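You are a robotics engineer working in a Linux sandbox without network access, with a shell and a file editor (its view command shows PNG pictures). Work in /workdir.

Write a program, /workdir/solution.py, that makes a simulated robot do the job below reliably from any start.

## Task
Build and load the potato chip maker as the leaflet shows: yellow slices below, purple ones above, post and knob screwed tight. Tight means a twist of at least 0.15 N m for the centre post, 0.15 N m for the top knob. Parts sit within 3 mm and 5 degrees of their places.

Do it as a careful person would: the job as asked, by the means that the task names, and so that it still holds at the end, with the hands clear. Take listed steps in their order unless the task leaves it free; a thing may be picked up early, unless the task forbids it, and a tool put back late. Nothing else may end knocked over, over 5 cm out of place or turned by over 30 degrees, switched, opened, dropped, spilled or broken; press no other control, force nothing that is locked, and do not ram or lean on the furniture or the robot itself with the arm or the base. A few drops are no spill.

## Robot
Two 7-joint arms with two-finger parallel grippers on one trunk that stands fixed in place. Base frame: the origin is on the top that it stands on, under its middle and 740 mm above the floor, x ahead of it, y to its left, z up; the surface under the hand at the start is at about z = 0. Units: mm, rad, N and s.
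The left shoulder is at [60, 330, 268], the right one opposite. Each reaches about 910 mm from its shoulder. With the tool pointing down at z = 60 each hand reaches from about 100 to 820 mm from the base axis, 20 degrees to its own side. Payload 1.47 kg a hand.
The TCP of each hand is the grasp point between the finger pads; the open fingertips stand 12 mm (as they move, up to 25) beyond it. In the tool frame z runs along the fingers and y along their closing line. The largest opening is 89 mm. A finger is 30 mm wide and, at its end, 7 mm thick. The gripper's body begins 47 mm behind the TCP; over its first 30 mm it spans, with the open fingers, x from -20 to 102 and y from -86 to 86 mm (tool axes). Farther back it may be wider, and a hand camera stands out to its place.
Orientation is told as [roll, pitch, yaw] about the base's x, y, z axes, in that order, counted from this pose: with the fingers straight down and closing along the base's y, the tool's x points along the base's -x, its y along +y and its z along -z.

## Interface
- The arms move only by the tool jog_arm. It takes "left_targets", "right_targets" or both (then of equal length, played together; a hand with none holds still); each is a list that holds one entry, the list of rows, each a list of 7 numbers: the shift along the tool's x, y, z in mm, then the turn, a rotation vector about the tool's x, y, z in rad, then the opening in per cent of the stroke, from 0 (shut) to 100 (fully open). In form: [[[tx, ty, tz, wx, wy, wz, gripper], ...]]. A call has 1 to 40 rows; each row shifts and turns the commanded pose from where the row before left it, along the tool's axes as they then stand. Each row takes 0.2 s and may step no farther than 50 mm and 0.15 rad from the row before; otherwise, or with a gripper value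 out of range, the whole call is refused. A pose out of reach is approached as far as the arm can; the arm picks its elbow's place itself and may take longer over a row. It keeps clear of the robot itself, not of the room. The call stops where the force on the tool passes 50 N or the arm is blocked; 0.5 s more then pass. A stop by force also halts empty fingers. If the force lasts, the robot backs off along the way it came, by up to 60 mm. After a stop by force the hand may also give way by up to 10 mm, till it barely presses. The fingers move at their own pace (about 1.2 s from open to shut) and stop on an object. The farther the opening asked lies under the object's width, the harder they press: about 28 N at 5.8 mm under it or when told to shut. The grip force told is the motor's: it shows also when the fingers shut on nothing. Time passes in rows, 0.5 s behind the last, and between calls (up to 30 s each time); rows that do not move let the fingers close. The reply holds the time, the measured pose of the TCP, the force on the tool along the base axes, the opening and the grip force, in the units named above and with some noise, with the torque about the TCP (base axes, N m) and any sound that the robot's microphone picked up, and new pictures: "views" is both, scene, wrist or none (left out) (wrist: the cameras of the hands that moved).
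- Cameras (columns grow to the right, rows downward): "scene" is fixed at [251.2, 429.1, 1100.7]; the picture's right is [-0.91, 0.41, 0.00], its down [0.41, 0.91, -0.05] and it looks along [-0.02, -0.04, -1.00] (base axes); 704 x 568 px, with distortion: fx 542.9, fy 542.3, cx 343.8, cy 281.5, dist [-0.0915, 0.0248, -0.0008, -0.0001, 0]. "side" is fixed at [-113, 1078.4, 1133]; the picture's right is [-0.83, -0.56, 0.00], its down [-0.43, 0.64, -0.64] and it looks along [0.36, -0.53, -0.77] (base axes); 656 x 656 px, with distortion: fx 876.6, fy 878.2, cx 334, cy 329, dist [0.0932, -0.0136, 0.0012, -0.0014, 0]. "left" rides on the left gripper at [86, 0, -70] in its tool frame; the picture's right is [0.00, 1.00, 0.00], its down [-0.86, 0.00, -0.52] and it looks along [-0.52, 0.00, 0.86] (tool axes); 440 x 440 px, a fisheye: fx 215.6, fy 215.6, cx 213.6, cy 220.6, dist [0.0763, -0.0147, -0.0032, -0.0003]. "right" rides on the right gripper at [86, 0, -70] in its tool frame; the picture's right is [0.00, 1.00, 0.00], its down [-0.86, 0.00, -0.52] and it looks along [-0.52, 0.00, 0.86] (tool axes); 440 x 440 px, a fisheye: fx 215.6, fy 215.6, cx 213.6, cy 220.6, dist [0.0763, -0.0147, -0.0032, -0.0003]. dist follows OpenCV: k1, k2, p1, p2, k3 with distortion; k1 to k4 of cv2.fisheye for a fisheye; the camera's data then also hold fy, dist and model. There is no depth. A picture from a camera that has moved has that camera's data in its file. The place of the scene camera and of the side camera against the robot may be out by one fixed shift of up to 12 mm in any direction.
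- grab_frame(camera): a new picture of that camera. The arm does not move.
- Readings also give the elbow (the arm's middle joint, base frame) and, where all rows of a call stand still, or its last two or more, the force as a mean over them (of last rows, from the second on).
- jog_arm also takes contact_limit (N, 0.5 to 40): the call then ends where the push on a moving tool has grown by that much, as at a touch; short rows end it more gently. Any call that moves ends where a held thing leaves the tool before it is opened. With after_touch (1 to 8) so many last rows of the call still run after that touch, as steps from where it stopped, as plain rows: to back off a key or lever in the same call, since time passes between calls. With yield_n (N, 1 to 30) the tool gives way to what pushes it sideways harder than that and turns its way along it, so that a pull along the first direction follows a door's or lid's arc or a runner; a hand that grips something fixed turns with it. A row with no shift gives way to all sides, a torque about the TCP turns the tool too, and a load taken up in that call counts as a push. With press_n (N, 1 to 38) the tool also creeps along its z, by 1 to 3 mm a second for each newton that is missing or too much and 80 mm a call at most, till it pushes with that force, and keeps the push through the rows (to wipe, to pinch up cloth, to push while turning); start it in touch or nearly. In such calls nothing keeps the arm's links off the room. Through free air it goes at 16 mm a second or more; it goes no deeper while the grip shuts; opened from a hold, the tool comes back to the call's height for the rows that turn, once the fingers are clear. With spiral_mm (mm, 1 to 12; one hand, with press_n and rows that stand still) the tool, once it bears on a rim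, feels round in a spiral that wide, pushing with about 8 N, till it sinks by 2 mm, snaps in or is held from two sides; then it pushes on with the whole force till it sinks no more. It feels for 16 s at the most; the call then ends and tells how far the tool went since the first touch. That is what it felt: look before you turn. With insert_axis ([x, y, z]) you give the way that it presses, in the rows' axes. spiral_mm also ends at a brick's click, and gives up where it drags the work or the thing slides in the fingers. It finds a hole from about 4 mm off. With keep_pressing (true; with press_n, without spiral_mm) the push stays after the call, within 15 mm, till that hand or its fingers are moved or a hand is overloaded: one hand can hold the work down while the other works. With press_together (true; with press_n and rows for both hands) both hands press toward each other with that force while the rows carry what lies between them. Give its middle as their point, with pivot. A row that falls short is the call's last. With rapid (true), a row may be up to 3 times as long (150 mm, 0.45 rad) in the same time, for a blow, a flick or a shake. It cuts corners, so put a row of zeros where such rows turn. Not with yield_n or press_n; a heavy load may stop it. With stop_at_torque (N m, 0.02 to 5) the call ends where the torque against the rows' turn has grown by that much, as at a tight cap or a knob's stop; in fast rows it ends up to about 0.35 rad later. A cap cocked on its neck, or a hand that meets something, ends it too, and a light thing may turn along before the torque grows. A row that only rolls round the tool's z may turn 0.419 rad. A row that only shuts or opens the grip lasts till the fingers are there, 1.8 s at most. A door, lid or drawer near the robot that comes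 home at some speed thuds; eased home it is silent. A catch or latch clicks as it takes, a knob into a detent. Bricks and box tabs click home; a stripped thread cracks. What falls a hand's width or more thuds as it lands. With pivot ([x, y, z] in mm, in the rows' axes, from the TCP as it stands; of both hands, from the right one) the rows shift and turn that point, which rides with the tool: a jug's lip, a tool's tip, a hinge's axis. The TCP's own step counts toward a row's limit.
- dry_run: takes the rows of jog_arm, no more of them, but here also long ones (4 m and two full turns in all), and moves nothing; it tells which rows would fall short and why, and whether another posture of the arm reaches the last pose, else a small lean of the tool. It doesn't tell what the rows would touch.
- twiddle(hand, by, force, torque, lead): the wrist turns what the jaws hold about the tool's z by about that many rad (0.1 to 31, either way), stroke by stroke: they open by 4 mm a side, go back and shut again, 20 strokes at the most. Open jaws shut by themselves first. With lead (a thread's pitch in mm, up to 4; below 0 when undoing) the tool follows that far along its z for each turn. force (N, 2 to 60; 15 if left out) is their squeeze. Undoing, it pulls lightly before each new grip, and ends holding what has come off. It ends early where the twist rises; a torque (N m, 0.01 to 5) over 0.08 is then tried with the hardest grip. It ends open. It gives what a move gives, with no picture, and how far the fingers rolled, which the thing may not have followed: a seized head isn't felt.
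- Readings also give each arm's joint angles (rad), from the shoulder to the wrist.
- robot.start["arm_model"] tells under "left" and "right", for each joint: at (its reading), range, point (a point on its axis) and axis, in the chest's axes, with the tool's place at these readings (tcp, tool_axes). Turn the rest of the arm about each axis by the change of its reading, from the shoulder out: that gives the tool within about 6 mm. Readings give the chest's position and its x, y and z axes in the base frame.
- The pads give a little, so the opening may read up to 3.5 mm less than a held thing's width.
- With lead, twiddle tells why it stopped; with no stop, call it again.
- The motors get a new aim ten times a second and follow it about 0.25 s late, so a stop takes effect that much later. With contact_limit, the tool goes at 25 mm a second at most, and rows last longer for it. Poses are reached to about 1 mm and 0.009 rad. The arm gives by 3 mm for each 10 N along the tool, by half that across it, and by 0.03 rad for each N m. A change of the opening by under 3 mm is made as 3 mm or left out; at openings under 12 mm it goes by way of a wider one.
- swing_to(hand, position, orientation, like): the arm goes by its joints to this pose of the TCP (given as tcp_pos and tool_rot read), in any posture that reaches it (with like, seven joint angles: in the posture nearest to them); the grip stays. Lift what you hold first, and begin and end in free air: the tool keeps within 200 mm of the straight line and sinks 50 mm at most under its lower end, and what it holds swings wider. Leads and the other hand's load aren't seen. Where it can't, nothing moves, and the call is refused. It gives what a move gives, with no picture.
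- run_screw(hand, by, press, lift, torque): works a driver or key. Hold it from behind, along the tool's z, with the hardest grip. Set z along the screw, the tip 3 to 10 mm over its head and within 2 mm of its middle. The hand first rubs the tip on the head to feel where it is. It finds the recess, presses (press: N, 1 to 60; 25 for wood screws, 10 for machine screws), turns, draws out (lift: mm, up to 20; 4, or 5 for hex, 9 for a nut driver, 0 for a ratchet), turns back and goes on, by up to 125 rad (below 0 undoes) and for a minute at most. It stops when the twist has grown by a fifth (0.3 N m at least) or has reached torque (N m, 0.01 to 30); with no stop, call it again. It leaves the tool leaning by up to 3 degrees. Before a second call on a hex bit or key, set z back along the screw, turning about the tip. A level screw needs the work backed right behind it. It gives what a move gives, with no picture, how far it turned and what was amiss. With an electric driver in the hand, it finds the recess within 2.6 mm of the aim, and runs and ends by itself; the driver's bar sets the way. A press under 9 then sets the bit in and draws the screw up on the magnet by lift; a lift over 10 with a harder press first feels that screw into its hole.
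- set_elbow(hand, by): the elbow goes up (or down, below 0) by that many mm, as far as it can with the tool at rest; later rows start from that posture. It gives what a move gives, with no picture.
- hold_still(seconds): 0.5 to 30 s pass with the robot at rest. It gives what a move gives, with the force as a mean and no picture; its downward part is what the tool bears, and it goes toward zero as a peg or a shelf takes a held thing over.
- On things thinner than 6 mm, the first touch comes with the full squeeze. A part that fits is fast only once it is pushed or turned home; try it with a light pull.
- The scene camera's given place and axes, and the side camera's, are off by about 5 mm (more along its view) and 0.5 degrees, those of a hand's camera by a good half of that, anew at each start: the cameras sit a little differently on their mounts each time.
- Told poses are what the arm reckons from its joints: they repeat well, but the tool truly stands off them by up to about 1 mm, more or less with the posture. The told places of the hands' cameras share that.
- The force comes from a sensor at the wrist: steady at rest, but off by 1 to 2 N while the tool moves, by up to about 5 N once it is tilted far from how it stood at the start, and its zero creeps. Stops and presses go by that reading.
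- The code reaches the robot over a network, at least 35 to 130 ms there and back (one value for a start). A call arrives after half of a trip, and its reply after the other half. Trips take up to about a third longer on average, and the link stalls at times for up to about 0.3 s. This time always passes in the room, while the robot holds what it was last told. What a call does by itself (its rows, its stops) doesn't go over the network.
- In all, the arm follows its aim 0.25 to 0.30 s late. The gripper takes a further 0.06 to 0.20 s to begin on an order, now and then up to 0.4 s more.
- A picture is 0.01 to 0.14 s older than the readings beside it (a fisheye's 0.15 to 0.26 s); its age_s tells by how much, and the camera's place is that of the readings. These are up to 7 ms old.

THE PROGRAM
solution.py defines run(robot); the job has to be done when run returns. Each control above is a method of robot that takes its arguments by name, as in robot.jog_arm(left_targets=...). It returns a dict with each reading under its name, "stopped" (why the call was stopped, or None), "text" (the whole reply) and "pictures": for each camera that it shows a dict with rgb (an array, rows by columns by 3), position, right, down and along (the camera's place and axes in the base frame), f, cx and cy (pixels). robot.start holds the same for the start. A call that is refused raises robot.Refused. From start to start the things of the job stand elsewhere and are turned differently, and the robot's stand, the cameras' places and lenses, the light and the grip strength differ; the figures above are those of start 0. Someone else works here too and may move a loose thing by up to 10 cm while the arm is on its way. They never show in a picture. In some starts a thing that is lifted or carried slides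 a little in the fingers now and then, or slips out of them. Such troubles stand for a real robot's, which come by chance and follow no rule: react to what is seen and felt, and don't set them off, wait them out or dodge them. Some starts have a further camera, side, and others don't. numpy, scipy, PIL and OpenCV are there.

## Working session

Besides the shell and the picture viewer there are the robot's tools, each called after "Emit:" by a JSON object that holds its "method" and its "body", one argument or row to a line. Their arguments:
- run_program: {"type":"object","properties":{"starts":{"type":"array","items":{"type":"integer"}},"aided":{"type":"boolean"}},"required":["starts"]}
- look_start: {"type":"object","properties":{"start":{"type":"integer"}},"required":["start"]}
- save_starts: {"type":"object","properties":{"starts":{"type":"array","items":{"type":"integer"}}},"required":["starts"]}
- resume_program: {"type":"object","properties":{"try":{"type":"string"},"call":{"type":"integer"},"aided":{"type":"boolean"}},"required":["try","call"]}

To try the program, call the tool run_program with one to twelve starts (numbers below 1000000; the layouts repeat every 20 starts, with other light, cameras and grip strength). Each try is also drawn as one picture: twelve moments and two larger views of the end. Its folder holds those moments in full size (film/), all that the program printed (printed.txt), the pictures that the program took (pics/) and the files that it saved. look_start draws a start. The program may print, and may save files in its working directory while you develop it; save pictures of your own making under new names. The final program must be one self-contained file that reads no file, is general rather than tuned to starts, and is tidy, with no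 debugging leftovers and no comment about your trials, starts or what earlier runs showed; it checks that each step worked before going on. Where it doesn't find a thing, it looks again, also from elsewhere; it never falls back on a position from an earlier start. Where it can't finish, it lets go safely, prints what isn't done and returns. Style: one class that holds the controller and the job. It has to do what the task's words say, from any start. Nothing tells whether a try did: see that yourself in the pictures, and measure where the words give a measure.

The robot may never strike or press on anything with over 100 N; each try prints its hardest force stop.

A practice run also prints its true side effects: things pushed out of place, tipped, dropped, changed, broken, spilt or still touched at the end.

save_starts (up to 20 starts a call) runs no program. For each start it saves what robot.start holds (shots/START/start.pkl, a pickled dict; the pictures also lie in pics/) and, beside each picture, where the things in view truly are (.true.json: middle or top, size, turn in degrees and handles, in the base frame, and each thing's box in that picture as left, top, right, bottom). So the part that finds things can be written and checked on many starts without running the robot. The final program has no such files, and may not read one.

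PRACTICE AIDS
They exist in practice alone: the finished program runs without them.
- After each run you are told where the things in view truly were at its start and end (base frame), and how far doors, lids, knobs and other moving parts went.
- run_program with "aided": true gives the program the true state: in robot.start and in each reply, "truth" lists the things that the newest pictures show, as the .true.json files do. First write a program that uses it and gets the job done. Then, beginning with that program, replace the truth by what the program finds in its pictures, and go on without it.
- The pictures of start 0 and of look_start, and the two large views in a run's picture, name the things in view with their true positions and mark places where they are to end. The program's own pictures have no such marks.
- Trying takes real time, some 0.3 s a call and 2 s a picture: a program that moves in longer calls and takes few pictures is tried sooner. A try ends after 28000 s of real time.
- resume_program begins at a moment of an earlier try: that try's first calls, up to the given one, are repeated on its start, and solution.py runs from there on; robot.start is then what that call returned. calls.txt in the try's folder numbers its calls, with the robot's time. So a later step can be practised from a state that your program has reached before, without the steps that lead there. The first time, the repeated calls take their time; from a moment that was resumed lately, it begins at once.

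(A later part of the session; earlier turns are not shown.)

```bash
cd /workdir; sed -n 1,420p dev/p3_job.py
```

```text
# ---------------------------------------------------------------- the job

RING_Z = (DISH_FLOOR, DISH_FLOOR + HUB_H + POST_H)
SEAT_Z = {"post": RING_Z[0] + HUB_H, "knob": RING_Z[1] + HUB_H}
PITCH = {"post": 3.0, "knob": 1.25}
THREAD = {"post": 9.0, "knob": 7.5}
TIGHT = 0.22
KNOB_AIM = 0.6    # how far the knob is aimed beyond the upper ring's middle, as the camera sees it
KNOB_DRAG = 0.05  # how far the knob takes the upper ring along as it is tightened

TRAVEL_Z = 200.0
MEETING = np.array([380.0, 180.0, 310.0])
HOME = {"left": (np.array([270.0, 330.0, 250.0]), tool_axes(-np.pi / 2)),
        "right": (np.array([440.0, -330.0, 270.0]), tool_axes(np.pi / 2))}
TUCKED = {hand: (np.array([270.0, SHOULDER[hand][1], 280.0]), HOME[hand][1]) for hand in HANDS}
LOOKOUTS = np.arange(-480.0, 481, 160)  # along the worktop, from the dish
ALL_ROUND = np.arange(12) * SIXTH / 2
NUDGES = [np.zeros(3), *(1.3 * heading(np.array([0, 3, 1, 4, 2, 5]) * SIXTH)), *(2.5 * heading(ALL_ROUND[1::2]))]

# How things are held from above. The fingertips go beyond the height "at" of the thing,
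# where there is room for that; leans (degrees) are tried where an upright tool cannot reach.
Grip = namedtuple("Grip", "width opening at beyond room hover turns leans")
LEANS = (0, -7, 7, -14, 14, -20, 20)
SLICE_GRIP = Grip(SLICE_T, 18.0, 0.0, -4.0, 7.0, 45.0, (0, np.pi), (0, -10, 10, -20, 20, 30, 40))
GRIPS = {"ring": Grip(2 * HUB_R, 34.5, 13.0, 5.0, 7.5, 50.0, ALL_ROUND[1::2], LEANS),
         "post": Grip(2 * POST_R, 46.0, 45.0, 12.0, 12.0, 80.0, ALL_ROUND, LEANS),
         "knob": Grip(2 * KNOB_R, 44.0, 15.0, 11.0, 11.0, 50.0, ALL_ROUND, LEANS),
         "yellow": SLICE_GRIP, "purple": SLICE_GRIP}


def grasps(kind, pose, leans=None):
    """The tool poses in which the fingers hold a thing by its top."""
    grip, found = GRIPS[kind], []
    for lean in np.radians(leans or grip.leans):
        beyond = min(grip.beyond, (grip.room - FINGER_HALF * abs(np.sin(lean))) / np.cos(lean))
        for turn in grip.turns:
            axes = tool_axes(turn, lean)
            found.append(compose(pose, (grip.at * UP + (beyond - tip_length(grip.width)) * axes[:, 2], axes)))
    return found


def fallen_grasps(kind, pose):
    """Ways to pick up a fallen thing: its pose with z to its free side, the tool's pose, the width gripped."""
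    def posed(across, free):
        return pose[0], np.array([across, np.cross(free, across), free]).T

    found, leans = [], (0, -0.25, 0.25)
    if kind not in COLOURS:
        width, top = GRIPS[kind].width, pose[1][:, 2]
        if top[2] < -0.8:
            thing, tools = pose, [(pose[0], tool_axes(yaw, lean)) for yaw in ALL_ROUND for lean in leans]
        else:
            spots = itertools.product({"post": (12, POST_H - 2), "knob": (-5, KNOB_H + 5)}[kind], (1, -1))
            across = unit(np.cross(UP, top))
            thing = posed(np.cross(across, top), top)
            tools = [(apply(pose, z * UP), closing_along(side * across, lean)) for z, side in spots for lean in leans]
        return [(thing, backed(tool, tip_length(width) - 4), width) for tool in tools]
    normal = pose[1][:, 1]
    if abs(normal[2]) < 0.6:
        level = unit(np.cross(normal, UP))
        thing = posed(level, np.cross(level, normal))
        found += [(thing, tool, SLICE_T) for tool in grasps(kind, thing)]
    elif abs(normal[2]) > 0.94:  # it lies flat, where only level fingertips catch its rim
        normal, leans = UP, (0,)
    for yaw in bearing(normal) + np.arange(24) * SIXTH / 4:
        across = unit(np.cross(normal, np.cross(heading(yaw), normal)) + 1e-6 * UP)
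        for axes in (closing_along(across, lean) for lean in leans if abs(across[2]) < 0.2):
            free = np.cross(across, normal)
            thing = posed(across, free * np.copysign(1, free @ axes @ [-0.2, 0, 1]))
            tools = [compose((pose[0], axes), upright([x, 0, -tip_length(2 * SLICE_R)])) for x in (0, -5, 5, -9, 9)]
            found += [(thing, tool, 2 * SLICE_R) for tool in tools]
    return found


def blocks_top(kind, hold):
    """Whether fingers or camera leave the other hand no room at the top of a part with this pose on the tool."""
    sideways = kind in THREAD and hold[1][2, 2] > -0.6
    return sideways and apply(invert(hold), [PADS, CAMERA])[:, 2].max() > 22


def in_the_way(tool, opening, points):
    """How many of some points the gripper would meet on its way to a pose."""
    x, y, z = apply(invert(tool), points).T
    behind, aside = tip_length(opening) - z, np.abs(y) - opening / 2
    thickness = np.interp(behind, [12, 14, 34, 60], [8, 16, 20, 62])
    fingers = (np.abs(x) < FINGER_HALF + 1) & (behind > 0) & (aside > -3) & (aside < thickness)
    return np.count_nonzero(fingers | (z < -45) & (np.abs(x - 41) < 66) & (np.abs(y) < 90))


class ChipMaker:
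    """The controller of both arms, and the job. A step that does not work raises RuntimeError."""

    def __init__(self, robot):
        self.robot = robot
        self.state = robot.start
        self.opening = {hand: STROKE for hand in HANDS}
        self.mount = {}                 # each hand camera's pose on its tool
        self.barred = {hand: [] for hand in HANDS}  # the postures that a swing did not get to
        self.parked = set()
        self.held = None
        self.known = {}                 # the poses of the things that were seen
        self.lost = {}                  # where things went missing
        self.clearings = []             # the free places, where parts have been taken away
        self.spent = []                 # the grasps that have not got hold of a fallen thing
        self.stock = {}                 # the colours in the rack's slots
        self.rings = []                 # how the rings on the dish are turned
        self.filled = [set(), set()]    # the filled slots of the lower and the upper ring
        self.gaps = {}                  # how far the post and the knob have still to go on their threads
        self.failures = Counter()       # those of the present step, by the number of slices in place

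    @property
    def tries(self):
        """How often the present step has failed at the point where it now is."""
        return self.failures[sum(map(len, self.filled))]

    def log(self, *words):
        pass

    # ------------------------------------------------------------ moving

    def tool(self, hand):
        turn = Rotation.from_euler("xyz", self.state[hand + "_tool_rot"]).as_matrix()
        return np.array(self.state[hand + "_tcp_pos"], float), turn @ DOWN

    def width(self, hand):
        return float(self.state[hand + "_width"])

    def jog(self, hand, steps, views="none", **options):
        """Plays rows of six numbers; tells why they were stopped, if they were."""
        rows = [[*map(float, step), min(100.0, 100 * float(self.opening[hand]) / STROKE)] for step in steps]
        for first in range(0, len(rows), 40):
            self.state = self.robot.jog_arm(**{hand + "_targets": [rows[first:first + 40]]}, views=views, **options)
            if self.state["stopped"]:
                break
        self.check_hold()
        return self.state["stopped"]

    def steps(self, hand, pose, stride):
        """The rows that lead straight to a pose."""
        position, axes = self.tool(hand)
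        shift, turn = pose[0] - position, turn_between(axes, pose[1])
        count = int(max(np.linalg.norm(shift) / stride, np.linalg.norm(turn) / 0.145)) + 1
        return [[*shift @ axes @ turned(turn * k / count) / count, *turn / count] for k in range(count)]

    def move(self, hand, pose, stride=45.0):
        """Moves straight through free air."""
        if stopped := self.jog(hand, self.steps(hand, pose, stride)):
            raise RuntimeError(stopped)
        if np.linalg.norm(self.tool(hand)[0] - pose[0]) > 12:
            self.log("short", self.tool(hand)[0], pose[0], self.state[hand + "_joint angles"])
            raise RuntimeError(f"the {hand} arm fell short")

    def settle(self, hand, pose):
        """Goes to a pose, and again while the pads stand off it, above all sideways."""
        for _ in range(4):
            here = self.tool(hand)
            miss = (apply(here, PADS) - apply(pose, PADS)) @ pose[1] / [0.5, 0.4, 1.0]
            if np.linalg.norm(miss) < 1 and np.linalg.norm(turn_between(here[1], pose[1])) < 0.012:
                return
            self.move(hand, pose, 20.0)

    def feel(self, hand, pose, force, stride=4.0):
        """Goes gently to a pose; tells how far above it the tool came to rest."""
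        self.jog(hand, self.steps(hand, pose, stride), contact_limit=force)
        return float(self.tool(hand)[0][2] - pose[0][2])

    def lower(self, hand, pose, force, stride):
        """Like feel, but goes on straight down as long as a touch proves to be a mere graze."""
        left = self.feel(hand, pose, force, stride)
        sunk = np.inf
        while left > 2 and sunk > 1:
            sunk = left - self.feel(hand, (at_height(self.tool(hand)[0], pose[0][2]), pose[1]), force, 1.0)
            self.log("lower", left, sunk, (self.tool(hand)[0] - pose[0]) @ pose[1])
            left -= sunk
        return left

    def rise(self, hand, by):
        self.move(hand, raised(self.tool(hand), by), 15.0)

    def set_fingers(self, hand, opening):
        self.opening[hand] = opening
        self.jog(hand, np.zeros((2, 6)))

    def postures(self, hand, poses):
        return joint_angles(self.robot.start["arm_model"][hand], np.array(self.state["chest position"], float), poses)

    def swing(self, hand, goal):
        """Goes by the joints, so that the arm arrives with its elbow up."""
        start, pose = self.tool(hand), righted(goal)
        if righted(start) is not start:
            self.move(hand, righted(start))
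        posture = self.postures(hand, [pose])[0]
        if np.isnan(posture).any():
            raise RuntimeError(f"the {hand} arm cannot reach")
        try:
            self.state = self.robot.swing_to(hand=hand, position=pose[0].tolist(), like=posture.tolist(),
                                             orientation=Rotation.from_matrix(pose[1] @ DOWN).as_euler("xyz").tolist())
            trouble = self.state["stopped"]
        except self.robot.Refused as refusal:
            trouble = str(refusal)
        self.check_hold()
        if trouble:
            self.barred[hand].append(posture)
            raise RuntimeError(trouble)
        if pose is not goal:
            self.move(hand, goal)

    def travel(self, hand, goal):
        """Lifts, swings across above everything on the worktop, and lowers."""
        start = self.tool(hand)
        if flat(goal[0] - start[0]) > 15 or np.linalg.norm(turn_between(start[1], goal[1])) > 0.2:
            if start[0][2] < TRAVEL_Z - 5:
                self.move(hand, (at_height(start[0], TRAVEL_Z), start[1]))
            self.swing(hand, (at_height(goal[0], max(goal[0][2], TRAVEL_Z)), goal[1]))
        if np.linalg.norm(goal[0] - self.tool(hand)[0]) > 3:
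            self.move(hand, goal)

    def park(self, hand):
        """Draws an arm back from under the shelf, and lifts it out of the other one's way."""
        if hand not in self.parked:
            self.travel(hand, HOME[hand])
            self.swing(hand, TUCKED[hand])
            self.parked.add(hand)
            self.swing(hand, raised(TUCKED[hand], 250))

    def unpark(self, hand):
        if hand in self.parked:
            self.swing(hand, TUCKED[hand])
            self.swing(hand, HOME[hand])
            self.parked.discard(hand)

    def go(self, hand, goal):
        """Takes a hand to a pose, with the other arm out of the way."""
        self.park(OTHER[hand])
        self.unpark(hand)
        self.travel(hand, goal)

    def elbow_room(self, hand, postures):
        """How far the elbow stays from the wall, which is beside the right shoulder if the work is far to the left."""
        if hand == "left":
            return np.full(len(postures), np.inf)
        wall = 150 + (max(240 - self.known["dish"][0][1], 0) if "dish" in self.known else 0)
        turn, behind = postures[:, 0], -298 * np.sin(postures[:, 1] + 0.18)
        return wall - 45 - 85 * np.cos(turn) - behind * np.sin(turn)

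    def strain(self, hand, poses):
        """How awkward each tool pose is for an arm; infinite where it is out of reach or has no room."""
        def clearance(points, arm):
            return np.array([min(map(flat, apply(pose, points) - SHOULDER[arm])) for pose in poses])

        above = [(at_height(position, max(position[2], TRAVEL_Z)), axes) for position, axes in poses]
        low, high = np.split(self.postures(hand, [*poses, *above]), 2)
        lean = np.array([slant(-axes[:, 2]) for _, axes in poses])
        own, other, room = clearance(PALM, hand), clearance([PADS, CAMERA], OTHER[hand]), self.elbow_room(hand, high)
        excess = [5 * (low[:, 3] - 3.0), 2 * (1.3 - high[:, 3]), (85 - own) / 5, (280 - other) / 50, (30 - room) / 10]
        excess += [12 * (np.abs(high - posture).max(1) < 0.3) for posture in self.barred[hand]]
        limits = [other > 150, room > 10, low[:, 3] < 3.11, high[:, 3] > 0.8, low[:, 5] > 0.2, np.abs(low[:, 6]) < 2.85]
        return np.where(np.all(limits, 0), 6 * lean + 0.2 * low[:, 6] ** 2 + np.maximum(excess, 0).sum(0), np.inf)

    def easiest(self, poses, hands=HANDS, extra=lambda hand: 0):
        """The hand, and the number of the tool pose, with the least strain and extra cost."""
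        costs = np.array([self.strain(hand, poses) + extra(hand) for hand in hands])
        if not np.isfinite(costs.min()):
            raise RuntimeError("the place is out of reach")
        which, index = np.unravel_index(np.argmin(costs), costs.shape)
        return hands[which], index

    # ------------------------------------------------------------ seeing

    def picture(self, hand):
        self.jog(hand, np.zeros((1, 6)), views="wrist")
        return self.state["pictures"][hand]

    def calibrate(self, hand):
        """Finds from the open fingers where the camera sits on the hand."""
        if self.tries:
            self.travel(hand, (HOME[hand][0], tool_axes(np.pi / 2 - self.tries * np.pi / 5)))
        picture = self.picture(hand)
        told = told_pose(picture)
        fingers = fit_fingers(make_view(picture, told), self.tool(hand))
        self.log("calibrate", hand, fingers.match)
        if fingers.match < max(0.85 - 0.1 * self.tries, 0.3):
            raise RuntimeError(f"the {hand} camera does not show its fingers well")
        self.mount[hand] = compose(invert(fingers.pose), told)

    def look(self, hand):
        picture, tool = self.picture(hand), self.tool(hand)
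        view = make_view(picture, compose(tool, self.mount[hand]))
        hide_hand(view, tool, self.width(hand))
        return view

    def overlook(self, point, ahead, hands=HANDS):
        """A view from a point, or from so far ahead of it; at 75 the camera is straight above it."""
        poses = [(point + ahead * heading(yaw), tool_axes(yaw)) for yaw in ALL_ROUND + 0.2 * self.tries]
        hand, index = self.easiest(poses, hands, lambda one: 0.7 * (one in self.parked))
        self.opening[hand] = STROKE
        self.go(hand, poses[index])
        return self.look(hand)

    def outline(self, kind):
        if kind == "rack":
            return partial(rack_outline, stock=self.stock)
        if kind == "dish":
            return partial(dish_outline, covers=RING_Z[1:len(self.rings)])
        return ring_outline if kind == "ring" else solid_outline(kind)

    def detect(self, view, kind, near, half):
        """The things of a kind that stand on their own in a square round a point."""
        if kind == "dish":
            return find_dish(view, self.outline(kind), near, half)
        if kind == "rack":
            return find_rack(view, near, half)
        near = at_height(near, 3.0)
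        fits = find_rings([view], near, half) if kind == "ring" else find_standing(view, kind, near, half)
        if kind == "knob" and "post" in self.known:
            fits = [one for one in fits if flat(one.pose[0] - self.known["post"][0]) > POST_H]
        return [one for one in fits if "dish" in self.known and flat(one.pose[0] - self.known["dish"][0]) > DISH_R]

    def search(self, kind):
        """Looks over the worktop, from one place after another, until the thing is seen."""
        middle = 140 if kind == "dish" else self.place("dish")[0][1]
        first = middle + {"dish": 0, "rack": 300}.get(kind, -450)
        for y in sorted(middle + LOOKOUTS + 15 * self.tries, key=lambda y: abs(y - first)):
            lookouts = [(np.array([340.0, y, 240.0]), tool_axes(yaw)) for yaw in (np.pi, np.pi / 2, -np.pi / 2)]
            try:
                hand, index = self.easiest(lookouts, (self.held.hand,) if self.held else HANDS,
                                           lambda one: np.array([0, 3, 3]) + (one in self.parked))
            except RuntimeError:
                continue
            if not self.held:
                self.opening[hand] = STROKE
            self.go(hand, lookouts[index])
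            view = self.look(hand)
            for other in ("dish", "rack", "ring", "post", "knob"):
                if other not in self.known and (fits := self.detect(view, other, np.array([330.0, y, 0]), 340)):
                    self.log("search", other, [(one.pose[0].round(1), round(one.seen, 2), round(one.match, 2)) for one in fits])
                    self.known[other] = fits[0].pose
            if kind in self.known:
                return
        self.lost[kind] = np.array([330.0, first, 0])
        raise RuntimeError(f"the {kind} is nowhere to be seen")

    def place(self, kind):
            self.search(kind)
        return self.known[kind]

    def confirm(self, views, kind):
        """Refines a thing's pose; tells whether it still stands where it was thought to."""
        before = self.known.pop(kind)
        if kind in ("dish", "rack"):
            before = at_height(before[0], 0), before[1]
        spread = {"dish": [0.3, 0, 0, 0], "rack": [0.7, 0, 0, 0.03], "ring": [2, 0.004, 0.004, 0.04]}
        seen = fit(views, self.outline(kind), before, [4, 4, *spread.get(kind, [2, 0, 0, 0])], (8, 5, 3, 2))
        self.log("confirm", kind, seen.pose[0].round(1), np.degrees(bearing(seen.pose[1][:, 0])).round(1), round(seen.seen, 2), round(seen.match, 2))
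        if seen.seen < 0.2 or seen.match < (0.5 if kind == "rack" else 0.6):
            fits = self.detect(views[-1], kind, before[0], 130)
            self.log("again", kind, [(one.pose[0].round(1), round(one.seen, 2), round(one.match, 2)) for one in fits])
            if not fits:
                raise RuntimeError(f"the {kind} is not where it was")
            seen = min(fits, key=lambda one: flat(one.pose[0] - before[0]))
            if kind == "rack" and seen.pose[1][:, 0] @ before[1][:, 0] < 0:
                seen.pose = spun(seen.pose, np.pi)
        self.known[kind] = seen.pose
        return flat(seen.pose[0] - before[0]) < 8 and np.linalg.norm(turn_between(before[1], seen.pose[1])) < 0.1

    def on_axis(self, height, yaw=0.0):
        """An upright pose on the dish's axis."""
        return upright(at_height(self.place("dish")[0], height), yaw)

    def slot(self, tier, k):
        return compose(self.on_axis(RING_Z[tier], self.rings[tier]), RING_SLOTS[k])

    def see_ring(self, view):
        """Refines where the dish is, and how the uppermost ring on it is turned."""
        tier = len(self.rings) - 1
        seen = fit_ring(view, self.on_axis(RING_Z[tier], self.rings[tier]), [3, 3, 0.3, 0.002, 0.002, 0.05],
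                        hub=tier >= len(self.gaps), filled=self.filled[tier], colour=COLOURS[tier])
        self.log("see ring", tier, seen.pose[0].round(1), np.degrees(bearing(seen.pose[1][:, 0])).round(1), round(seen.seen, 2), round(seen.match, 2))
        if seen.match < 0.4:
            del self.known["dish"]
            raise RuntimeError("the ring is not where it was put")
        self.known["dish"] = upright(at_height(seen.pose[0], 0))
        self.rings[tier] = bearing(seen.pose[1][:, 0])

    def survey_ring(self, tier):
        """Sees which slots of a ring are filled; gives those whose slices lean."""
        view = self.overlook(self.on_axis(RING_Z[tier] + 135)[0], 75)
        self.see_ring(view)
        leans = {k: slice_lean(view, self.slot(tier, k), COLOURS[tier]) for k in range(6)}
        self.log("leans", [lean and round(lean, 3) for lean in leans.values()])
        self.filled[tier] = {k for k, lean in leans.items() if lean is not None}
        return [k for k in self.filled[tier] if abs(leans[k]) > 0.05]

    def survey_rack(self):
        """Sees which slice stands in which slot of the rack."""
        self.stock = {}
        for _ in range(2):
            view = self.overlook(at_height(self.place("rack")[0], TRAVEL_Z), -20, ("left",))
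            if self.confirm([view], "rack"):
                break
        self.stock = slices_in(view, self.known["rack"])
        self.log("stock", "".join(self.stock.get(k, "-")[0] for k in range(12)))

    # ------------------------------------------------------------ holding

    def holds(self, hand, width):
        """Whether the fingers rest on something that wide; the force of a light pinch tells too little."""
        pressing = self.opening[hand] > 0 or self.state[hand + "_gripper_force"] > 3
        return pressing and max(width - 5.5, 0.8) < self.width(hand) < width + 2

    def check_hold(self, seen=True):
        held = self.held
        if held and not (seen and self.holds(held.hand, held.width)):
            self.held, self.lost[held.kind] = None, self.tool(held.hand)[0]
            raise RuntimeError(f"the {name_of(held.kind)} slipped out of the fingers")

    def take_hold(self, hand, kind, pose, width):
```

```bash
cd /workdir; sed -n 421,800p dev/p3_job.py
```

```text
        """Checks that the closed fingers have a thing, and notes how it sits in them."""
        self.log("width", self.width(hand), self.state[hand + "_gripper_force"], self.state[hand + "_contact_force"])
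        if not self.holds(hand, width):
            raise RuntimeError(f"the fingers missed the {name_of(kind)}")
        self.lost.pop(kind, None)
        position, axes = compose(invert(self.tool(hand)), pose)
        self.held = SimpleNamespace(hand=hand, kind=kind, width=width, pose=(position * [1, 0, 1], axes),
                                    origin=self.held.origin if self.held else pose)

    def grab(self, hand, kind, pose, grasp):
        """From above a thing: goes down round it, grips it and lifts it."""
        self.settle(hand, raised(grasp, 30))
        if self.feel(hand, grasp, 5) > 2.5:
            raise RuntimeError(f"the fingers met something on their way round the {name_of(kind)}")
        self.log("grab", kind, hand, "miss", (self.tool(hand)[0] - grasp[0]).round(1), self.state[hand + "_joint angles"])
        self.set_fingers(hand, 0.0)
        self.take_hold(hand, kind, pose, GRIPS[kind].width)
        self.rise(hand, 35)

    def let_go(self):
        held, self.held = self.held, None
        self.set_fingers(held.hand, max(GRIPS[held.kind].opening, held.width + 4))
        self.rise(held.hand, GRIPS[held.kind].hover + 5)

    def carrying(self, pose):
        """The tool pose that brings the held thing to a pose."""
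        return compose(pose, invert(self.held.pose))

    def inspect_hold(self, view):
        """Sees whether the held part has shifted in the fingers, then masks it in the view."""
        held, tool = self.held, self.tool(self.held.hand)
        before = compose(tool, held.pose)
        if held.kind == "ring":
            seen, bodies = fit_ring(view, before, [2, 2, 3, 0.03, 0.03, 0.05]), [cylinder(RING_R + 2, 0, SLOT_H)]
        else:
            pads = compose(tool, upright(PADS))
            inner = compose(invert(pads), before)
            outline, bodies = placed(solid_outline(held.kind), inner), SOLIDS[held.kind][1]
            play = 0.0 if held.kind in COLOURS else 2.0  # a slice's rim is held by the very fingertips
            seen = fit([view], outline, pads, [2, 0.2, play, 0.01, 0.05, 0], (8, 5, 3, 2))
            seen.pose = compose(seen.pose, inner)
        gripped = GRIPS[held.kind].at * UP
        shift, turn = apply(seen.pose, gripped) - apply(before, gripped), turn_between(before[1], seen.pose[1])
        self.log("in hand", held.kind, (shift @ tool[1]).round(1), np.degrees(before[1] @ turn @ tool[1]).round(1), round(seen.seen, 2), round(seen.match, 2))
        self.check_hold(seen.match > 0.3 or self.opening[held.hand] == 0)
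        if seen.match > 0.55:
            shifted = np.linalg.norm(shift) > 2.5 or flat(turn) > 0.06
            held.pose = compose(invert(tool), seen.pose) if shifted else spun(held.pose, turn[2])
        for body in bodies:
            paint(view, view.free, apply(compose(tool, held.pose), body), 0)

    def take(self, kind, goal):
        """Picks up a standing part in a way that can bring it to a goal."""
        grip, pose = GRIPS[kind], self.place(kind)

        def arrival(hand):
            costs = self.strain(hand, grasps(kind, goal)).reshape(len(grip.leans), -1)
            return np.repeat(costs.min(1), len(grip.turns))

        hand, index = self.easiest(grasps(kind, pose), extra=arrival)
        self.opening[hand] = grip.opening
        views = []
        if kind != "ring":
            asides = [raised(grasps(kind, spun(pose, turn))[index], 110) for turn in (-1.5, 1.5, -0.7, 0.7, 0)]
            self.go(hand, asides[self.easiest(asides, (hand,), lambda _: [0, 0, 3, 3, 9])[1]])
            views.append(self.look(hand))
        self.go(hand, raised(grasps(kind, pose)[index], grip.hover))
        if not self.confirm(views + [self.look(hand)], kind):
            raise RuntimeError(f"the {kind} was moved")
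        pose = self.known.pop(kind)
        self.grab(hand, kind, pose, grasps(kind, pose)[index])
        self.clearings.append(pose[0])

    def take_slice(self, colour):
        """Takes the next slice from the rack, or strikes it off the stock if it is not in its slot."""
        hand, rack = "left", self.place("rack")
        k = max((k for k in self.stock if self.stock[k] == colour), key=lambda k: compose(rack, RACK_SLOTS[k])[0][0])
        pose = compose(rack, RACK_SLOTS[k])
        _, index = self.easiest(grasps(colour, pose), (hand,))
        aside = compose(pose, upright([0, 50 * np.sign(pose[1][0, 1]), 35]))
        self.opening[hand] = SLICE_GRIP.opening
        self.go(hand, grasps(colour, aside)[index])
        view = self.look(hand)
        if not self.confirm([view], "rack"):
            raise RuntimeError("the rack was moved")
        pose = compose(self.known["rack"], RACK_SLOTS[k])
        seen = fit([view], slotted_outline(colour), pose, [2, 1, 0.3, 0.01, 0, 0.02], (6, 4, 3, 2))
        self.log("slice", colour, compose(invert(pose), seen.pose)[0].round(1), round(seen.seen, 2), round(seen.match, 2))
        del self.stock[k]
        if seen.match > 0.3:
            pose = at_height(seen.pose[0], RACK_SLICE_Z), pose[1]
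            self.grab(hand, colour, pose, grasps(colour, pose)[index])

    def put_back(self):
        """Lowers the held thing where it was picked up, and lets go once it rests."""
        if self.held:
            hand, origin = self.held.hand, self.held.origin
            poses = [self.carrying(origin)] + [(origin[0], tool_axes(yaw)) for yaw in ALL_ROUND]
            pose = poses[self.easiest(poses, (hand,), lambda _: [0] + [6] * len(ALL_ROUND))[1]]
            self.go(hand, raised(pose, 80))
            self.lower(hand, raised(pose, -3), 4, 3.0)
            self.let_go()

    # ------------------------------------------------------------ fetching what has fallen

    def standing(self):
        """The bodies of the slices in their slots, and of the post and knob where they are known to stand."""
        things = [(colour, compose(self.place("rack"), RACK_SLOTS[k])) for k, colour in self.stock.items()]
        things += [(COLOURS[tier], self.slot(tier, k)) for tier in (0, 1) for k in self.filled[tier]]
        things += [(kind, self.on_axis(SEAT_Z[kind])) for kind in self.gaps]
        things += [(kind, self.known[kind]) for kind in THREAD if kind in self.known and kind not in self.lost]
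        return [apply(pose, body) for kind, pose in things for body in SOLIDS[kind][1]]

    def clutter(self):
        """Points on all that is known to stand on the worktop."""
        points = self.standing() + [apply(self.on_axis(0), circle(DISH_RIM * UP, DISH_R - 1, 200)[0])]
        if "rack" in self.known:
            points.append(apply(self.known["rack"], sheet(*RACK_HALF, RACK_H)))
        for tier in range(len(self.rings)):
            points += [apply(self.slot(tier, k), sheet(26, 5, SLOT_H - PLATE_H - SLICE_R)) for k in range(6)]
            points += [apply(self.on_axis(RING_Z[tier]), circle(UP, radius, 150)[0]) for radius in range(76, 15, -6)]
        return np.vstack(points)

    def rests(self, kind, pose):
        """Whether there is something for a thing to rest on, as there is not for one printed on the leaflet."""
        lowest = min(apply(pose, SOLIDS[kind][1][0]), key=lambda point: point[2])
        on_rack = "rack" in self.known and all(np.abs(apply(invert(self.known["rack"]), lowest))[:2] - 20 < RACK_HALF)
        on_dish = flat(lowest - self.on_axis(0)[0]) < DISH_R + 20
        spare_ring = HUB_H * (kind == "post")
        return lowest[2] > -9 and (lowest[2] < 9 + spare_ring or on_rack or on_dish)

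    def find_stray(self, kind, first_sight=True):
        """Looks from all sides, first where it went missing, for a thing in any pose."""
        dish = self.on_axis(0)[0]
        first, places = self.lost.get(kind, dish), [np.array([300.0, y, 0]) for y in dish[1] + LOOKOUTS]
        nearest = np.clip(first, places[0] - [40, 0, 0], places[-1] + [100, 0, 0])
        for near in [nearest, *sorted(places, key=lambda at: flat(at - first))]:
            poses = [(at_height(near, TRAVEL_Z), tool_axes(yaw + 0.2 * self.tries)) for yaw in ALL_ROUND]
            hand, index = self.easiest(poses, extra=lambda one: flat(near - SHOULDER[one]) / 300 + (one in self.parked))
            self.opening[hand] = STROKE
            views = []
            for pose in (poses[(index + turn) % 12] for turn in (-3, 0, 3)):
                if np.isfinite(self.strain(hand, [pose])[0]):
                    self.go(hand, pose)
                    views.append(self.look(hand))
            for view, body in itertools.product(views, self.standing()):
                paint(view, view.free, swollen(body, 2.0), 0)
            if kind == "ring":
                seats = [self.on_axis(z)[0] for z in RING_Z[:len(self.rings)]]
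                fits = [one for z in (3, 18, 40, RING_Z[1]) for one in find_rings(views, near + z * UP, 190, 0.15)
                        if all(np.linalg.norm(one.pose[0] - seat) > 15 for seat in seats)]
                fits = sorted(best_first(fits, 0.4, 0.6), key=lambda one: flat(one.pose[0] - first))
            else:
                fits = find_fallen(views, kind, near, 190)
            fits = [one for one in fits if kind == "ring" or self.rests(kind, one.pose)]
            self.log("stray", kind, near, [(one.pose[0].round(1), round(np.degrees(slant(one.pose[1][:, 1 if kind in COLOURS else 2]))), round(one.seen, 2), round(one.match, 2)) for one in fits])
            if fits:
                self.lost[kind] = fits[0].pose[0]
                if first_sight and flat(fits[0].pose[0] - near) > 100:
                    return self.find_stray(kind, first_sight=False)
                return fits[0].pose, views
        raise RuntimeError(f"the {name_of(kind)} is nowhere to be seen")

    def pick_up(self, kind, pose, views):
        """Picks up a fallen thing: a slice by its faces or else its rim, a post or knob if possible by its foot."""
        def cost(thing, tool, width):
            above, beside = (in_the_way(raised(tool, by), max(width + 6, 22), clutter) for by in (30, 2))
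            awkward = 2 * (thing[1][:, 2] @ tool[1][:, 0] > 0.3)
            repeats = sum(np.interp(tool[1][:, 0] @ axes[:, 0], [0, 0.97, 1], [0, 2, 6])
                          for position, axes in self.spent if flat(position - tool[0]) < 30)
            return np.inf if above else 2 * np.sqrt(beside) + width / 10 + awkward + repeats

        def detours(one):
            blocking = np.array([blocks_top(kind, compose(invert(tool), thing)) for thing, tool, _ in options])
            relay = kind in THREAD and not self.reaches_thread(OTHER[one], kind)
            return (one in self.parked) + blocking * flat(self.clearings[0] - SHOULDER[one]) / 70 + 4 * relay

        clutter = self.clutter()
        ground = max(clutter[np.linalg.norm(clutter - pose[0], axis=1) < 7, 2], default=0.0)
        options = fallen_grasps(kind, raised(pose, max(ground + SLICE_T / 2 - pose[0][2], 0)))
        costs = np.array([cost(*option) for option in options])
        hand, index = self.easiest([tool for _, tool, _ in options], extra=lambda one: costs + detours(one))
        thing, tool, width = options[index]
        self.spent.append(tool)
        self.opening[hand] = max(width + 6, 22)
        self.go(hand, raised(tool, 45))
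        seen = fit([*views, self.look(hand)], solid_outline(kind), thing, [3, 3, 3, 0, 0, 0])
        self.log("pick", hand, width, costs[index], seen.pose[0] - thing[0], seen.match, "yaw", bearing(-tool[1][:, 0]), "slant", slant(-tool[1][:, 2]))
        thing, tool = seen.pose, (tool[0] + seen.pose[0] - thing[0], tool[1])
        if width == SLICE_T:
            self.grab(hand, kind, thing, tool)
        else:
            self.settle(hand, raised(tool, 35))
            if kind in COLOURS:
                thing = self.pinch_rim(hand, kind, thing, tool)
            else:
                self.touch_down(hand, kind, tool)
                self.set_fingers(hand, 0.0)
            self.take_hold(hand, kind, thing, width)
            self.rise(hand, 45)
            view, tool = self.look(hand), self.tool(hand)
            self.held.pose = compose(invert(tool), right_way_round([view], kind, compose(tool, self.held.pose)))
            self.inspect_hold(view)
        self.spent.clear()

    def touch_down(self, hand, kind, tool):
        """Lowers the open fingers round a lying thing until they touch what it lies on."""
        if self.feel(hand, raised(tool, 8), 3) < 2:
            self.settle(hand, raised(tool, 8))
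        left = self.feel(hand, raised(tool, -5), 3, 1.0)
        self.log("pick down", left, (self.tool(hand)[0] - tool[0]) @ tool[1], self.state[hand + "_contact_force"])
        if left > max(7, 6 + self.tries):
            raise RuntimeError(f"the fingers met something on their way round the {name_of(kind)}")

    def pinch_rim(self, hand, colour, pose, tool):
        """Lifts a slice a little by its rim, lightly since a firm squeeze there breaks it; gives its pose."""
        for opening in 2 * SLICE_R - np.array([0.7, 0.9, 0.9, 0.9, 1.3]):
            self.touch_down(hand, colour, tool)
            self.rise(hand, tip_length(opening) - tip_length(self.width(hand)) + 0.3)
            self.set_fingers(hand, opening)
            self.log("pinch", opening, self.width(hand), self.state[hand + "_gripper_force"], self.state[hand + "_contact_force"], self.tool(hand)[0][2] - tip_length(opening))
            lift = 8 + self.feel(hand, raised(self.tool(hand), 8), 5)
            view = self.look(hand)
            lying, lifted = (fit([view], solid_outline(colour), raised(pose, by), [1, 1, 1, 0.05, 0, 0], (4, 3, 2))
                             for by in (0, lift))
            self.log("pinched", lift, lying.match, lifted.match, lying.pose[0] - pose[0], lifted.pose[0] - pose[0])
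            if lifted.match > lying.match + 0.1:
                return lifted.pose
            self.set_fingers(hand, 2 * SLICE_R + 6)
            if lying.match < 0.4:
                break
        raise RuntimeError("the fingers missed the slice's rim")

    def set_aside(self, hand):
        """Puts the held part down in the clear, where a hand can take it: by its foot if it lies, else by its top."""
        held, lies = self.held, blocks_top(self.held.kind, self.held.pose)
        rest = (np.array([-POST_H / 2, 0, POST_R]), turned([0, np.pi / 2, 0])) if lies else upright([0, 0, 0])
        poses = [compose(upright(place, yaw), rest) for place in self.clearings for yaw in ALL_ROUND]
        later = [fallen_grasps(held.kind, pose)[0][1] if lies else grasps(held.kind, pose)[0] for pose in poses]
        costs = self.strain(hand, later) + 3 * (np.arange(len(poses)) // len(ALL_ROUND))
        held.origin = poses[self.easiest([self.carrying(pose) for pose in poses], (held.hand,), lambda _: costs)[1]]
        self.lost[held.kind] = held.origin[0]
        self.put_back()

    def reaches_thread(self, hand, kind):
        return np.isfinite(self.strain(hand, grasps(kind, self.on_axis(SEAT_Z[kind]), (0,)))).sum() > 3

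    def hand_over(self):
        """Passes a thing that is held sideways or upside down to the other hand, which takes it by its top."""
        giver, kind, top = self.held.hand, self.held.kind, self.held.pose[1][:, 2]
        if top[2] < -0.6:
            return
        taker, lean = OTHER[giver], np.arctan2(top[0], -top[2]) / 2
        axes = tool_axes(bearing(SHOULDER[taker] - SHOULDER[giver]) + np.pi * (lean > 0), lean)
        if flat(self.tool(giver)[0] - MEETING) > 400:
            self.go(giver, HOME[giver])
        self.go(giver, (MEETING - axes @ self.held.pose[0], axes))
        self.inspect_hold(self.look(giver))
        thing = compose(self.tool(giver), self.held.pose)
        if kind in COLOURS:  # the closing fingers are to push it into the other hand rather than out of it
            thing = thing[0] - 2 * axes[:, 2], thing[1]
        options = [backed(grasp, 10 * (kind == "knob")) for grasp in grasps(kind, thing, (0,))]
        grasp = options[self.easiest(options, (taker,), lambda _: [4 * axes[2, 0] for _, axes in options])[1]]
        self.unpark(taker)
        self.set_fingers(taker, GRIPS[kind].opening)
        self.swing(taker, backed(grasp, GRIPS[kind].hover + 25))
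        self.settle(taker, backed(grasp, 30))
        self.feel(taker, grasp, 3)
        self.log("meet", lean, (self.tool(taker)[0] - grasp[0]) @ grasp[1], self.state[giver + "_joint angles"], self.state[taker + "_joint angles"], self.picture(taker) and "")
        if np.linalg.norm(self.tool(taker)[0] - grasp[0]) > 4:
            raise RuntimeError(f"the fingers met something on their way round the {name_of(kind)}")
        self.set_fingers(taker, 0.0)
        self.take_hold(taker, kind, thing, GRIPS[kind].width)
        self.set_fingers(giver, self.width(giver) + 16)
        self.move(giver, backed(self.tool(giver), 80), 20.0)

    def fetch(self, kind, goal):
        """Gets hold of a part by its top, wherever it stands or lies."""
        if not self.held and kind in self.lost:
            pose, views = self.find_stray(kind)
            if kind == "ring" or slant(pose[1][:, 2]) < 0.6:
                self.known[kind] = pose if kind == "ring" else upright(pose[0])
                del self.lost[kind]
            else:
                self.pick_up(kind, pose, views)
        if not self.held:
            self.take(kind, goal)
        elif blocks_top(kind, self.held.pose):
            self.set_aside(self.held.hand)
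            raise RuntimeError(f"the {kind} had to be laid aside for a better grip")
        else:
            self.hand_over()
            if kind in THREAD and not self.reaches_thread(self.held.hand, kind):
                self.set_aside(OTHER[self.held.hand])
                raise RuntimeError(f"the {kind} had to be set down for the other hand")

    # ------------------------------------------------------------ assembling

    def hover(self, height, yaws):
        """Brings the held part above a height on the dish's axis and looks at both; gives the yaw that it took."""
        hand = self.held.hand
        tools = [self.carrying(self.on_axis(height + 23, yaw)) for yaw in yaws]
        index = self.easiest(tools, (hand,))[1]
        self.go(hand, tools[index])
        view = self.look(hand)
        self.inspect_hold(view)
        if self.held.kind == "knob":
            self.see_ring(view)
        elif not self.confirm([view], "dish"):
            raise RuntimeError("the dish was moved")
        return yaws[index]

    def touch_tip(self, tip, yaws):
        """Feels for a stud's tip with the held part's foot, beside its bore; gives the tool's height there."""
        held, yaw = self.held, self.hover(tip, yaws)
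        beside = compose(self.carrying(self.on_axis(tip, yaw)), upright([0, 8, 0]))
        self.move(held.hand, raised(beside, 20))
        slid = self.lower(held.hand, raised(beside, -8), 4, 1.5) - 8
        height = self.tool(held.hand)[0][2]
        self.log("tip", held.kind, slid, self.state[held.hand + "_contact_force"])
        self.rise(held.hand, 15)
        if slid < -6:
            raise RuntimeError(f"the stud is not felt under the {held.kind}")
        if abs(slid) > 2.5:
            held.pose = compose(invert(beside), raised(compose(beside, held.pose), -slid))
        return height

    def slip_on(self, tier, yaws, depth):
        """Lowers the held part over a tier's stud, and lets go once it is felt to have sunk by about that depth."""
        hand, tip = self.held.hand, RING_Z[tier] + STUD_H
        height = self.touch_tip(tip, yaws) - depth
        for nudge in NUDGES:
            yaw = self.hover(tip, yaws)
            position, axes = self.carrying(compose(self.on_axis(tip, yaw), upright(nudge)))
            seat = at_height(position - KNOB_AIM * (self.held.kind == "knob") * axes[:, 0], height), axes
            self.settle(hand, raised(seat, depth + 3))
            left = self.lower(hand, raised(seat, -3), 4, max(depth / 12, 1)) - 3
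            self.log("slip on", self.held.kind, left, (self.tool(hand)[0] - seat[0]) @ seat[1], self.state[hand + "_contact_force"])
            if left < min(depth / 4, 2.5):
                self.let_go()
                return yaw
            self.rise(hand, max(depth - left, 0) + 10)
        raise RuntimeError(f"the {self.held.kind} does not go onto its stud")

    def put_ring(self, tier):
        """Puts a ring on its stud; the upper one with its slots above those of the lower one."""
        if len(self.rings) == tier:
            yaw = self.rings[0] + KNOB_DRAG if tier else bearing(self.on_axis(0)[0] - SHOULDER["left"]) + SIXTH / 2
            self.fetch("ring", self.on_axis(RING_Z[tier], yaw))
            self.rings.append(self.slip_on(tier, yaw + np.arange(6) * SIXTH, STUD_H))
        self.survey_ring(tier)
        if tier and abs(wrap(self.rings[1] - self.rings[0] - KNOB_DRAG, SIXTH)) > 0.035 and self.tries < 4:
            self.known["ring"] = self.on_axis(RING_Z[1], self.rings.pop())
            raise RuntimeError("the upper ring has turned on its stud")

    def slot_grasps(self, tier, k):
        return grasps(COLOURS[tier], self.slot(tier, k), SLICE_GRIP.leans[:5])

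    def reach_slot(self, hand, tier, k):
        """Goes above a ring's slot and looks; gives the view and the grasp of a slice in that slot."""
        index = self.easiest(self.slot_grasps(tier, k), (hand,))[1]
        self.go(hand, raised(self.slot_grasps(tier, k)[index], 50))
        view = self.look(hand)
        self.see_ring(view)
        return view, self.slot_grasps(tier, k)[index]

    def put_slice(self, tier):
        """Stands the held slice in an empty slot, on the side of its arm if that goes."""
        hand = self.held.hand
        empty = sorted(set(range(6)) - self.filled[tier], key=lambda k: flat(self.slot(tier, k)[0] - SHOULDER[hand]))
        empty = [k for k in empty if np.isfinite(self.strain(hand, self.slot_grasps(tier, k)).min())]
        if not empty:  # a slice is round, so its free side may count as the top for the other hand
            self.held.pose = compose(self.held.pose, (np.zeros(3), DOWN))
            raise RuntimeError(f"the {hand} hand does not reach an empty slot")
        k = empty[self.tries // 2 % len(empty)]
        view, grasp = self.reach_slot(hand, tier, k)
        tool = self.tool(hand)
        middle = held_middle(view, tool, apply(tool, self.held.pose[0]), COLOURS[tier])
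        seat = self.slot(tier, k)[0] - grasp[1] @ apply(invert(tool), middle), grasp[1]
        self.settle(hand, raised(seat, 17))
```

```bash
cd /workdir; sed -n 801,1300p dev/p3_job.py
```

```text
        left = self.lower(hand, seat, 3, 2.0)
        self.log("slice down", k, left, "slid", apply(invert(tool), middle) - self.held.pose[0], ((self.tool(hand)[0] - seat[0]) @ seat[1]).round(1), self.state[hand + "_contact_force"])
        if left > min(6 + self.tries, 10):
            raise RuntimeError("the slice did not go into its slot")
        self.let_go()
        self.filled[tier].add(k)

    def straighten(self, tier, k):
        """Pinches a slice that leans in its slot upright."""
        hand = "left"
        self.log("righting", tier, k)
        self.opening[hand] = SLICE_GRIP.opening
        grasp = raised(self.reach_slot(hand, tier, k)[1], 4)
        self.settle(hand, raised(grasp, 22))
        if self.feel(hand, grasp, 3) < 3:
            self.settle(hand, grasp)
            self.set_fingers(hand, 0.0)
            self.set_fingers(hand, SLICE_GRIP.opening)
        self.rise(hand, 50)

    def load(self, tier):
        """Sees to it that an upright slice of its colour stands in each slot of a ring."""
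        colour, leaning = COLOURS[tier], []
        if not self.held:
            leaning = self.survey_ring(tier)
        if not self.held and len(self.filled[tier]) < 6:
            self.survey_rack()
        while empty := 6 - len(self.filled[tier]):
            stocked = list(self.stock.values()).count(colour)
            if self.held:
                self.hand_over()
                self.put_slice(tier)
                if empty == 1:
                    leaning = self.survey_full(tier)
            elif stocked >= empty or stocked and self.tries > 2:
                self.take_slice(colour)
            else:
                self.pick_up(colour, *self.find_stray(colour))
        for _ in range(3):
            for k in leaning:
                self.straighten(tier, k)
            leaning = leaning and self.survey_full(tier)

    def survey_full(self, tier):
        leaning = self.survey_ring(tier)
        if len(self.filled[tier]) < 6:
            raise RuntimeError(f"a {COLOURS[tier]} slice is not in its slot")
        return leaning

    def see_on_thread(self, hand, kind):
        """From above: where the foot of the post or knob is on the dish's axis."""
        view = self.look(hand)
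        if not self.confirm([view], "dish"):
            raise RuntimeError("the dish was moved")
        seen = best(fit([view], solid_outline(kind), self.on_axis(SEAT_Z[kind] + gap), [0.3, 0.3, 3, 0.005, 0.005, 0])
                    for gap in (0, THREAD[kind]))
        self.log("stands", seen.pose[0], seen.seen, seen.match)
        if seen.match < 0.5:
            if seen.match < 0.15 + 0.2 * self.tries and self.gaps[kind] == THREAD[kind]:
                del self.gaps[kind]
                self.lost[kind] = seen.pose[0]
            raise RuntimeError(f"the {kind} is not on its thread")
        return seen.pose[0]

    def straddle(self, hand, kind, yaw):
        """Puts the open fingers round the post or knob; gives its foot, seen close up from two sides."""
        def grasp(foot, turn):
            return raised(grasps(kind, upright(foot, turn))[0], 3)

        self.opening[hand] = GRIPS[kind].opening
        self.go(hand, grasp(self.on_axis(SEAT_Z[kind] + GRIPS[kind].hover + 6)[0], yaw - np.pi / 2))
        foot = at_height(self.see_on_thread(hand, kind), SEAT_Z[kind] + self.gaps[kind])
        if self.feel(hand, grasp(foot, yaw - np.pi / 2), 5) > 2.5:
            raise RuntimeError(f"the fingers met something on their way round the {kind}")
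        for turn in (yaw - np.pi / 2, yaw):
            self.move(hand, grasp(foot, turn))
            seen = fit([self.look(hand)], solid_outline(kind), upright(foot, turn), [2, 2, 2, 0, 0, 0])
            across = heading(turn + np.pi / 2)
            foot = foot + across * (across @ (seen.pose[0] - foot))
        return foot

    def screw_on(self, kind):
        """Sets the post or knob on its thread, and turns it until two grips running find it tight."""
        if kind not in self.gaps:
            self.fetch(kind, self.on_axis(SEAT_Z[kind]))
            self.slip_on(len(self.gaps), ALL_ROUND, STUD_H - HUB_H - THREAD[kind])
            self.gaps[kind] = THREAD[kind]
        hand, _ = self.easiest(grasps(kind, self.on_axis(SEAT_Z[kind]), (0,)))
        yaw = bearing(self.on_axis(0)[0] - SHOULDER[hand]) - np.pi / 2
        middle, stops = self.straddle(hand, kind, yaw), 0
        for _ in range(24):
            self.settle(hand, grasps(kind, upright(at_height(middle, SEAT_Z[kind] + self.gaps[kind]), yaw))[0])
            self.set_fingers(hand, 0.0)
            if not self.holds(hand, GRIPS[kind].width):
                raise RuntimeError(f"the fingers missed the {kind}")
            # Near the seat: slowly, and pressing harder, so that the dish does not turn along.
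            near, before = stops or self.gaps[kind] < PITCH[kind] * 0.75, self.tool(hand)
            rolls = [0] * 4 + [0.025 if stops else 0.055] * 36 if near else [np.pi / 20] * 20
            stopped = self.jog(hand, np.outer(rolls, np.eye(6)[5]), press_n=9 if near else 3, stop_at_torque=TIGHT)
            rolled = wrap(turn_between(before[1], self.tool(hand)[1])[2] - 2) + 2
            middle = (apply(before, PADS) + apply(self.tool(hand), PADS)) / 2
            self.gaps[kind] = max(self.gaps[kind] - PITCH[kind] * rolled / (2 * np.pi), 0.0)
            self.log("stroke", rolled, middle, self.state[hand + "_contact_force"], self.state[hand + "_moment"])
            self.set_fingers(hand, GRIPS[kind].width + 10)
            stops = stops + 1 if stopped and "torque" in stopped else 0
            if stops == 2:
                break
            self.jog(hand, [[0, 0, -8, 0, 0, 0]] + [[0, 0, 0, 0, 0, -rolled / 8]] * 8)
        self.rise(hand, GRIPS[kind].hover)
        self.gaps[kind] = max(self.see_on_thread(hand, kind)[2] - SEAT_Z[kind], 0.0)
        if stops < 2 or self.gaps[kind] > 2.6:
            raise RuntimeError(f"the {kind} is not tight on its seat")

    # ------------------------------------------------------------ the whole job

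    def back_off(self):
        """After a setback: frees the fingers that carry nothing, and draws the hands back."""
        for hand in HANDS:
            tool, carries = self.tool(hand), self.held and self.held.hand == hand
            if not carries and self.opening[hand] < self.width(hand) - 1:
                self.set_fingers(hand, self.width(hand) + 8)
            if tool[0][2] < TRAVEL_Z - 5:
                self.rise(hand, 50)
            elif not carries and slant(-tool[1][:, 2]) > 0.5 and np.linalg.norm(tool[0] - MEETING) < 80:
                self.move(hand, backed(tool, 80), 20.0)
            elif len(self.barred[hand]) > 1 and hand not in self.parked:
                self.travel(hand, HOME[hand])

    def attempt(self, step, *arguments):
        """Tries a step until it works or keeps failing without progress; tells whether it worked."""
        self.failures.clear()
        while True:
            self.log("STEP", step.__name__, *arguments)
            try:
                step(*arguments)
                return True
            except (RuntimeError, self.robot.Refused) as trouble:
                self.log("SETBACK", trouble)
                print(f"Setback: {trouble}.")
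                with suppress(RuntimeError, self.robot.Refused):
                    self.back_off()
                self.failures[sum(map(len, self.filled))] += 1
                if self.tries > 8:
                    return False

    def plan(self):
        return [("calibrating the left camera", self.calibrate, "left"),
                ("calibrating the right camera", self.calibrate, "right"),
                ("putting the lower ring on", self.put_ring, 0),
                ("loading the yellow slices", self.load, 0),
                ("screwing the centre post tight", self.screw_on, "post"),
                ("checking the yellow slices", self.load, 0),
                ("putting the upper ring on", self.put_ring, 1),
                ("screwing the top knob tight", self.screw_on, "knob"),
                ("loading the purple slices", self.load, 1)]

    def run(self):
        """Does the steps in their order; ends with empty hands clear of the work, whatever happens."""
        steps = self.plan()
        try:
            while steps and self.attempt(*steps[0][1:]):
                steps.pop(0)
        finally:
            self.attempt(self.put_back)
            for hand in HANDS:
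                self.attempt(self.park, hand)
            if steps:
                print(f"Not done: {', '.join(name for name, _, _ in steps)}.")


def run(robot):
    ChipMaker(robot).run()
```

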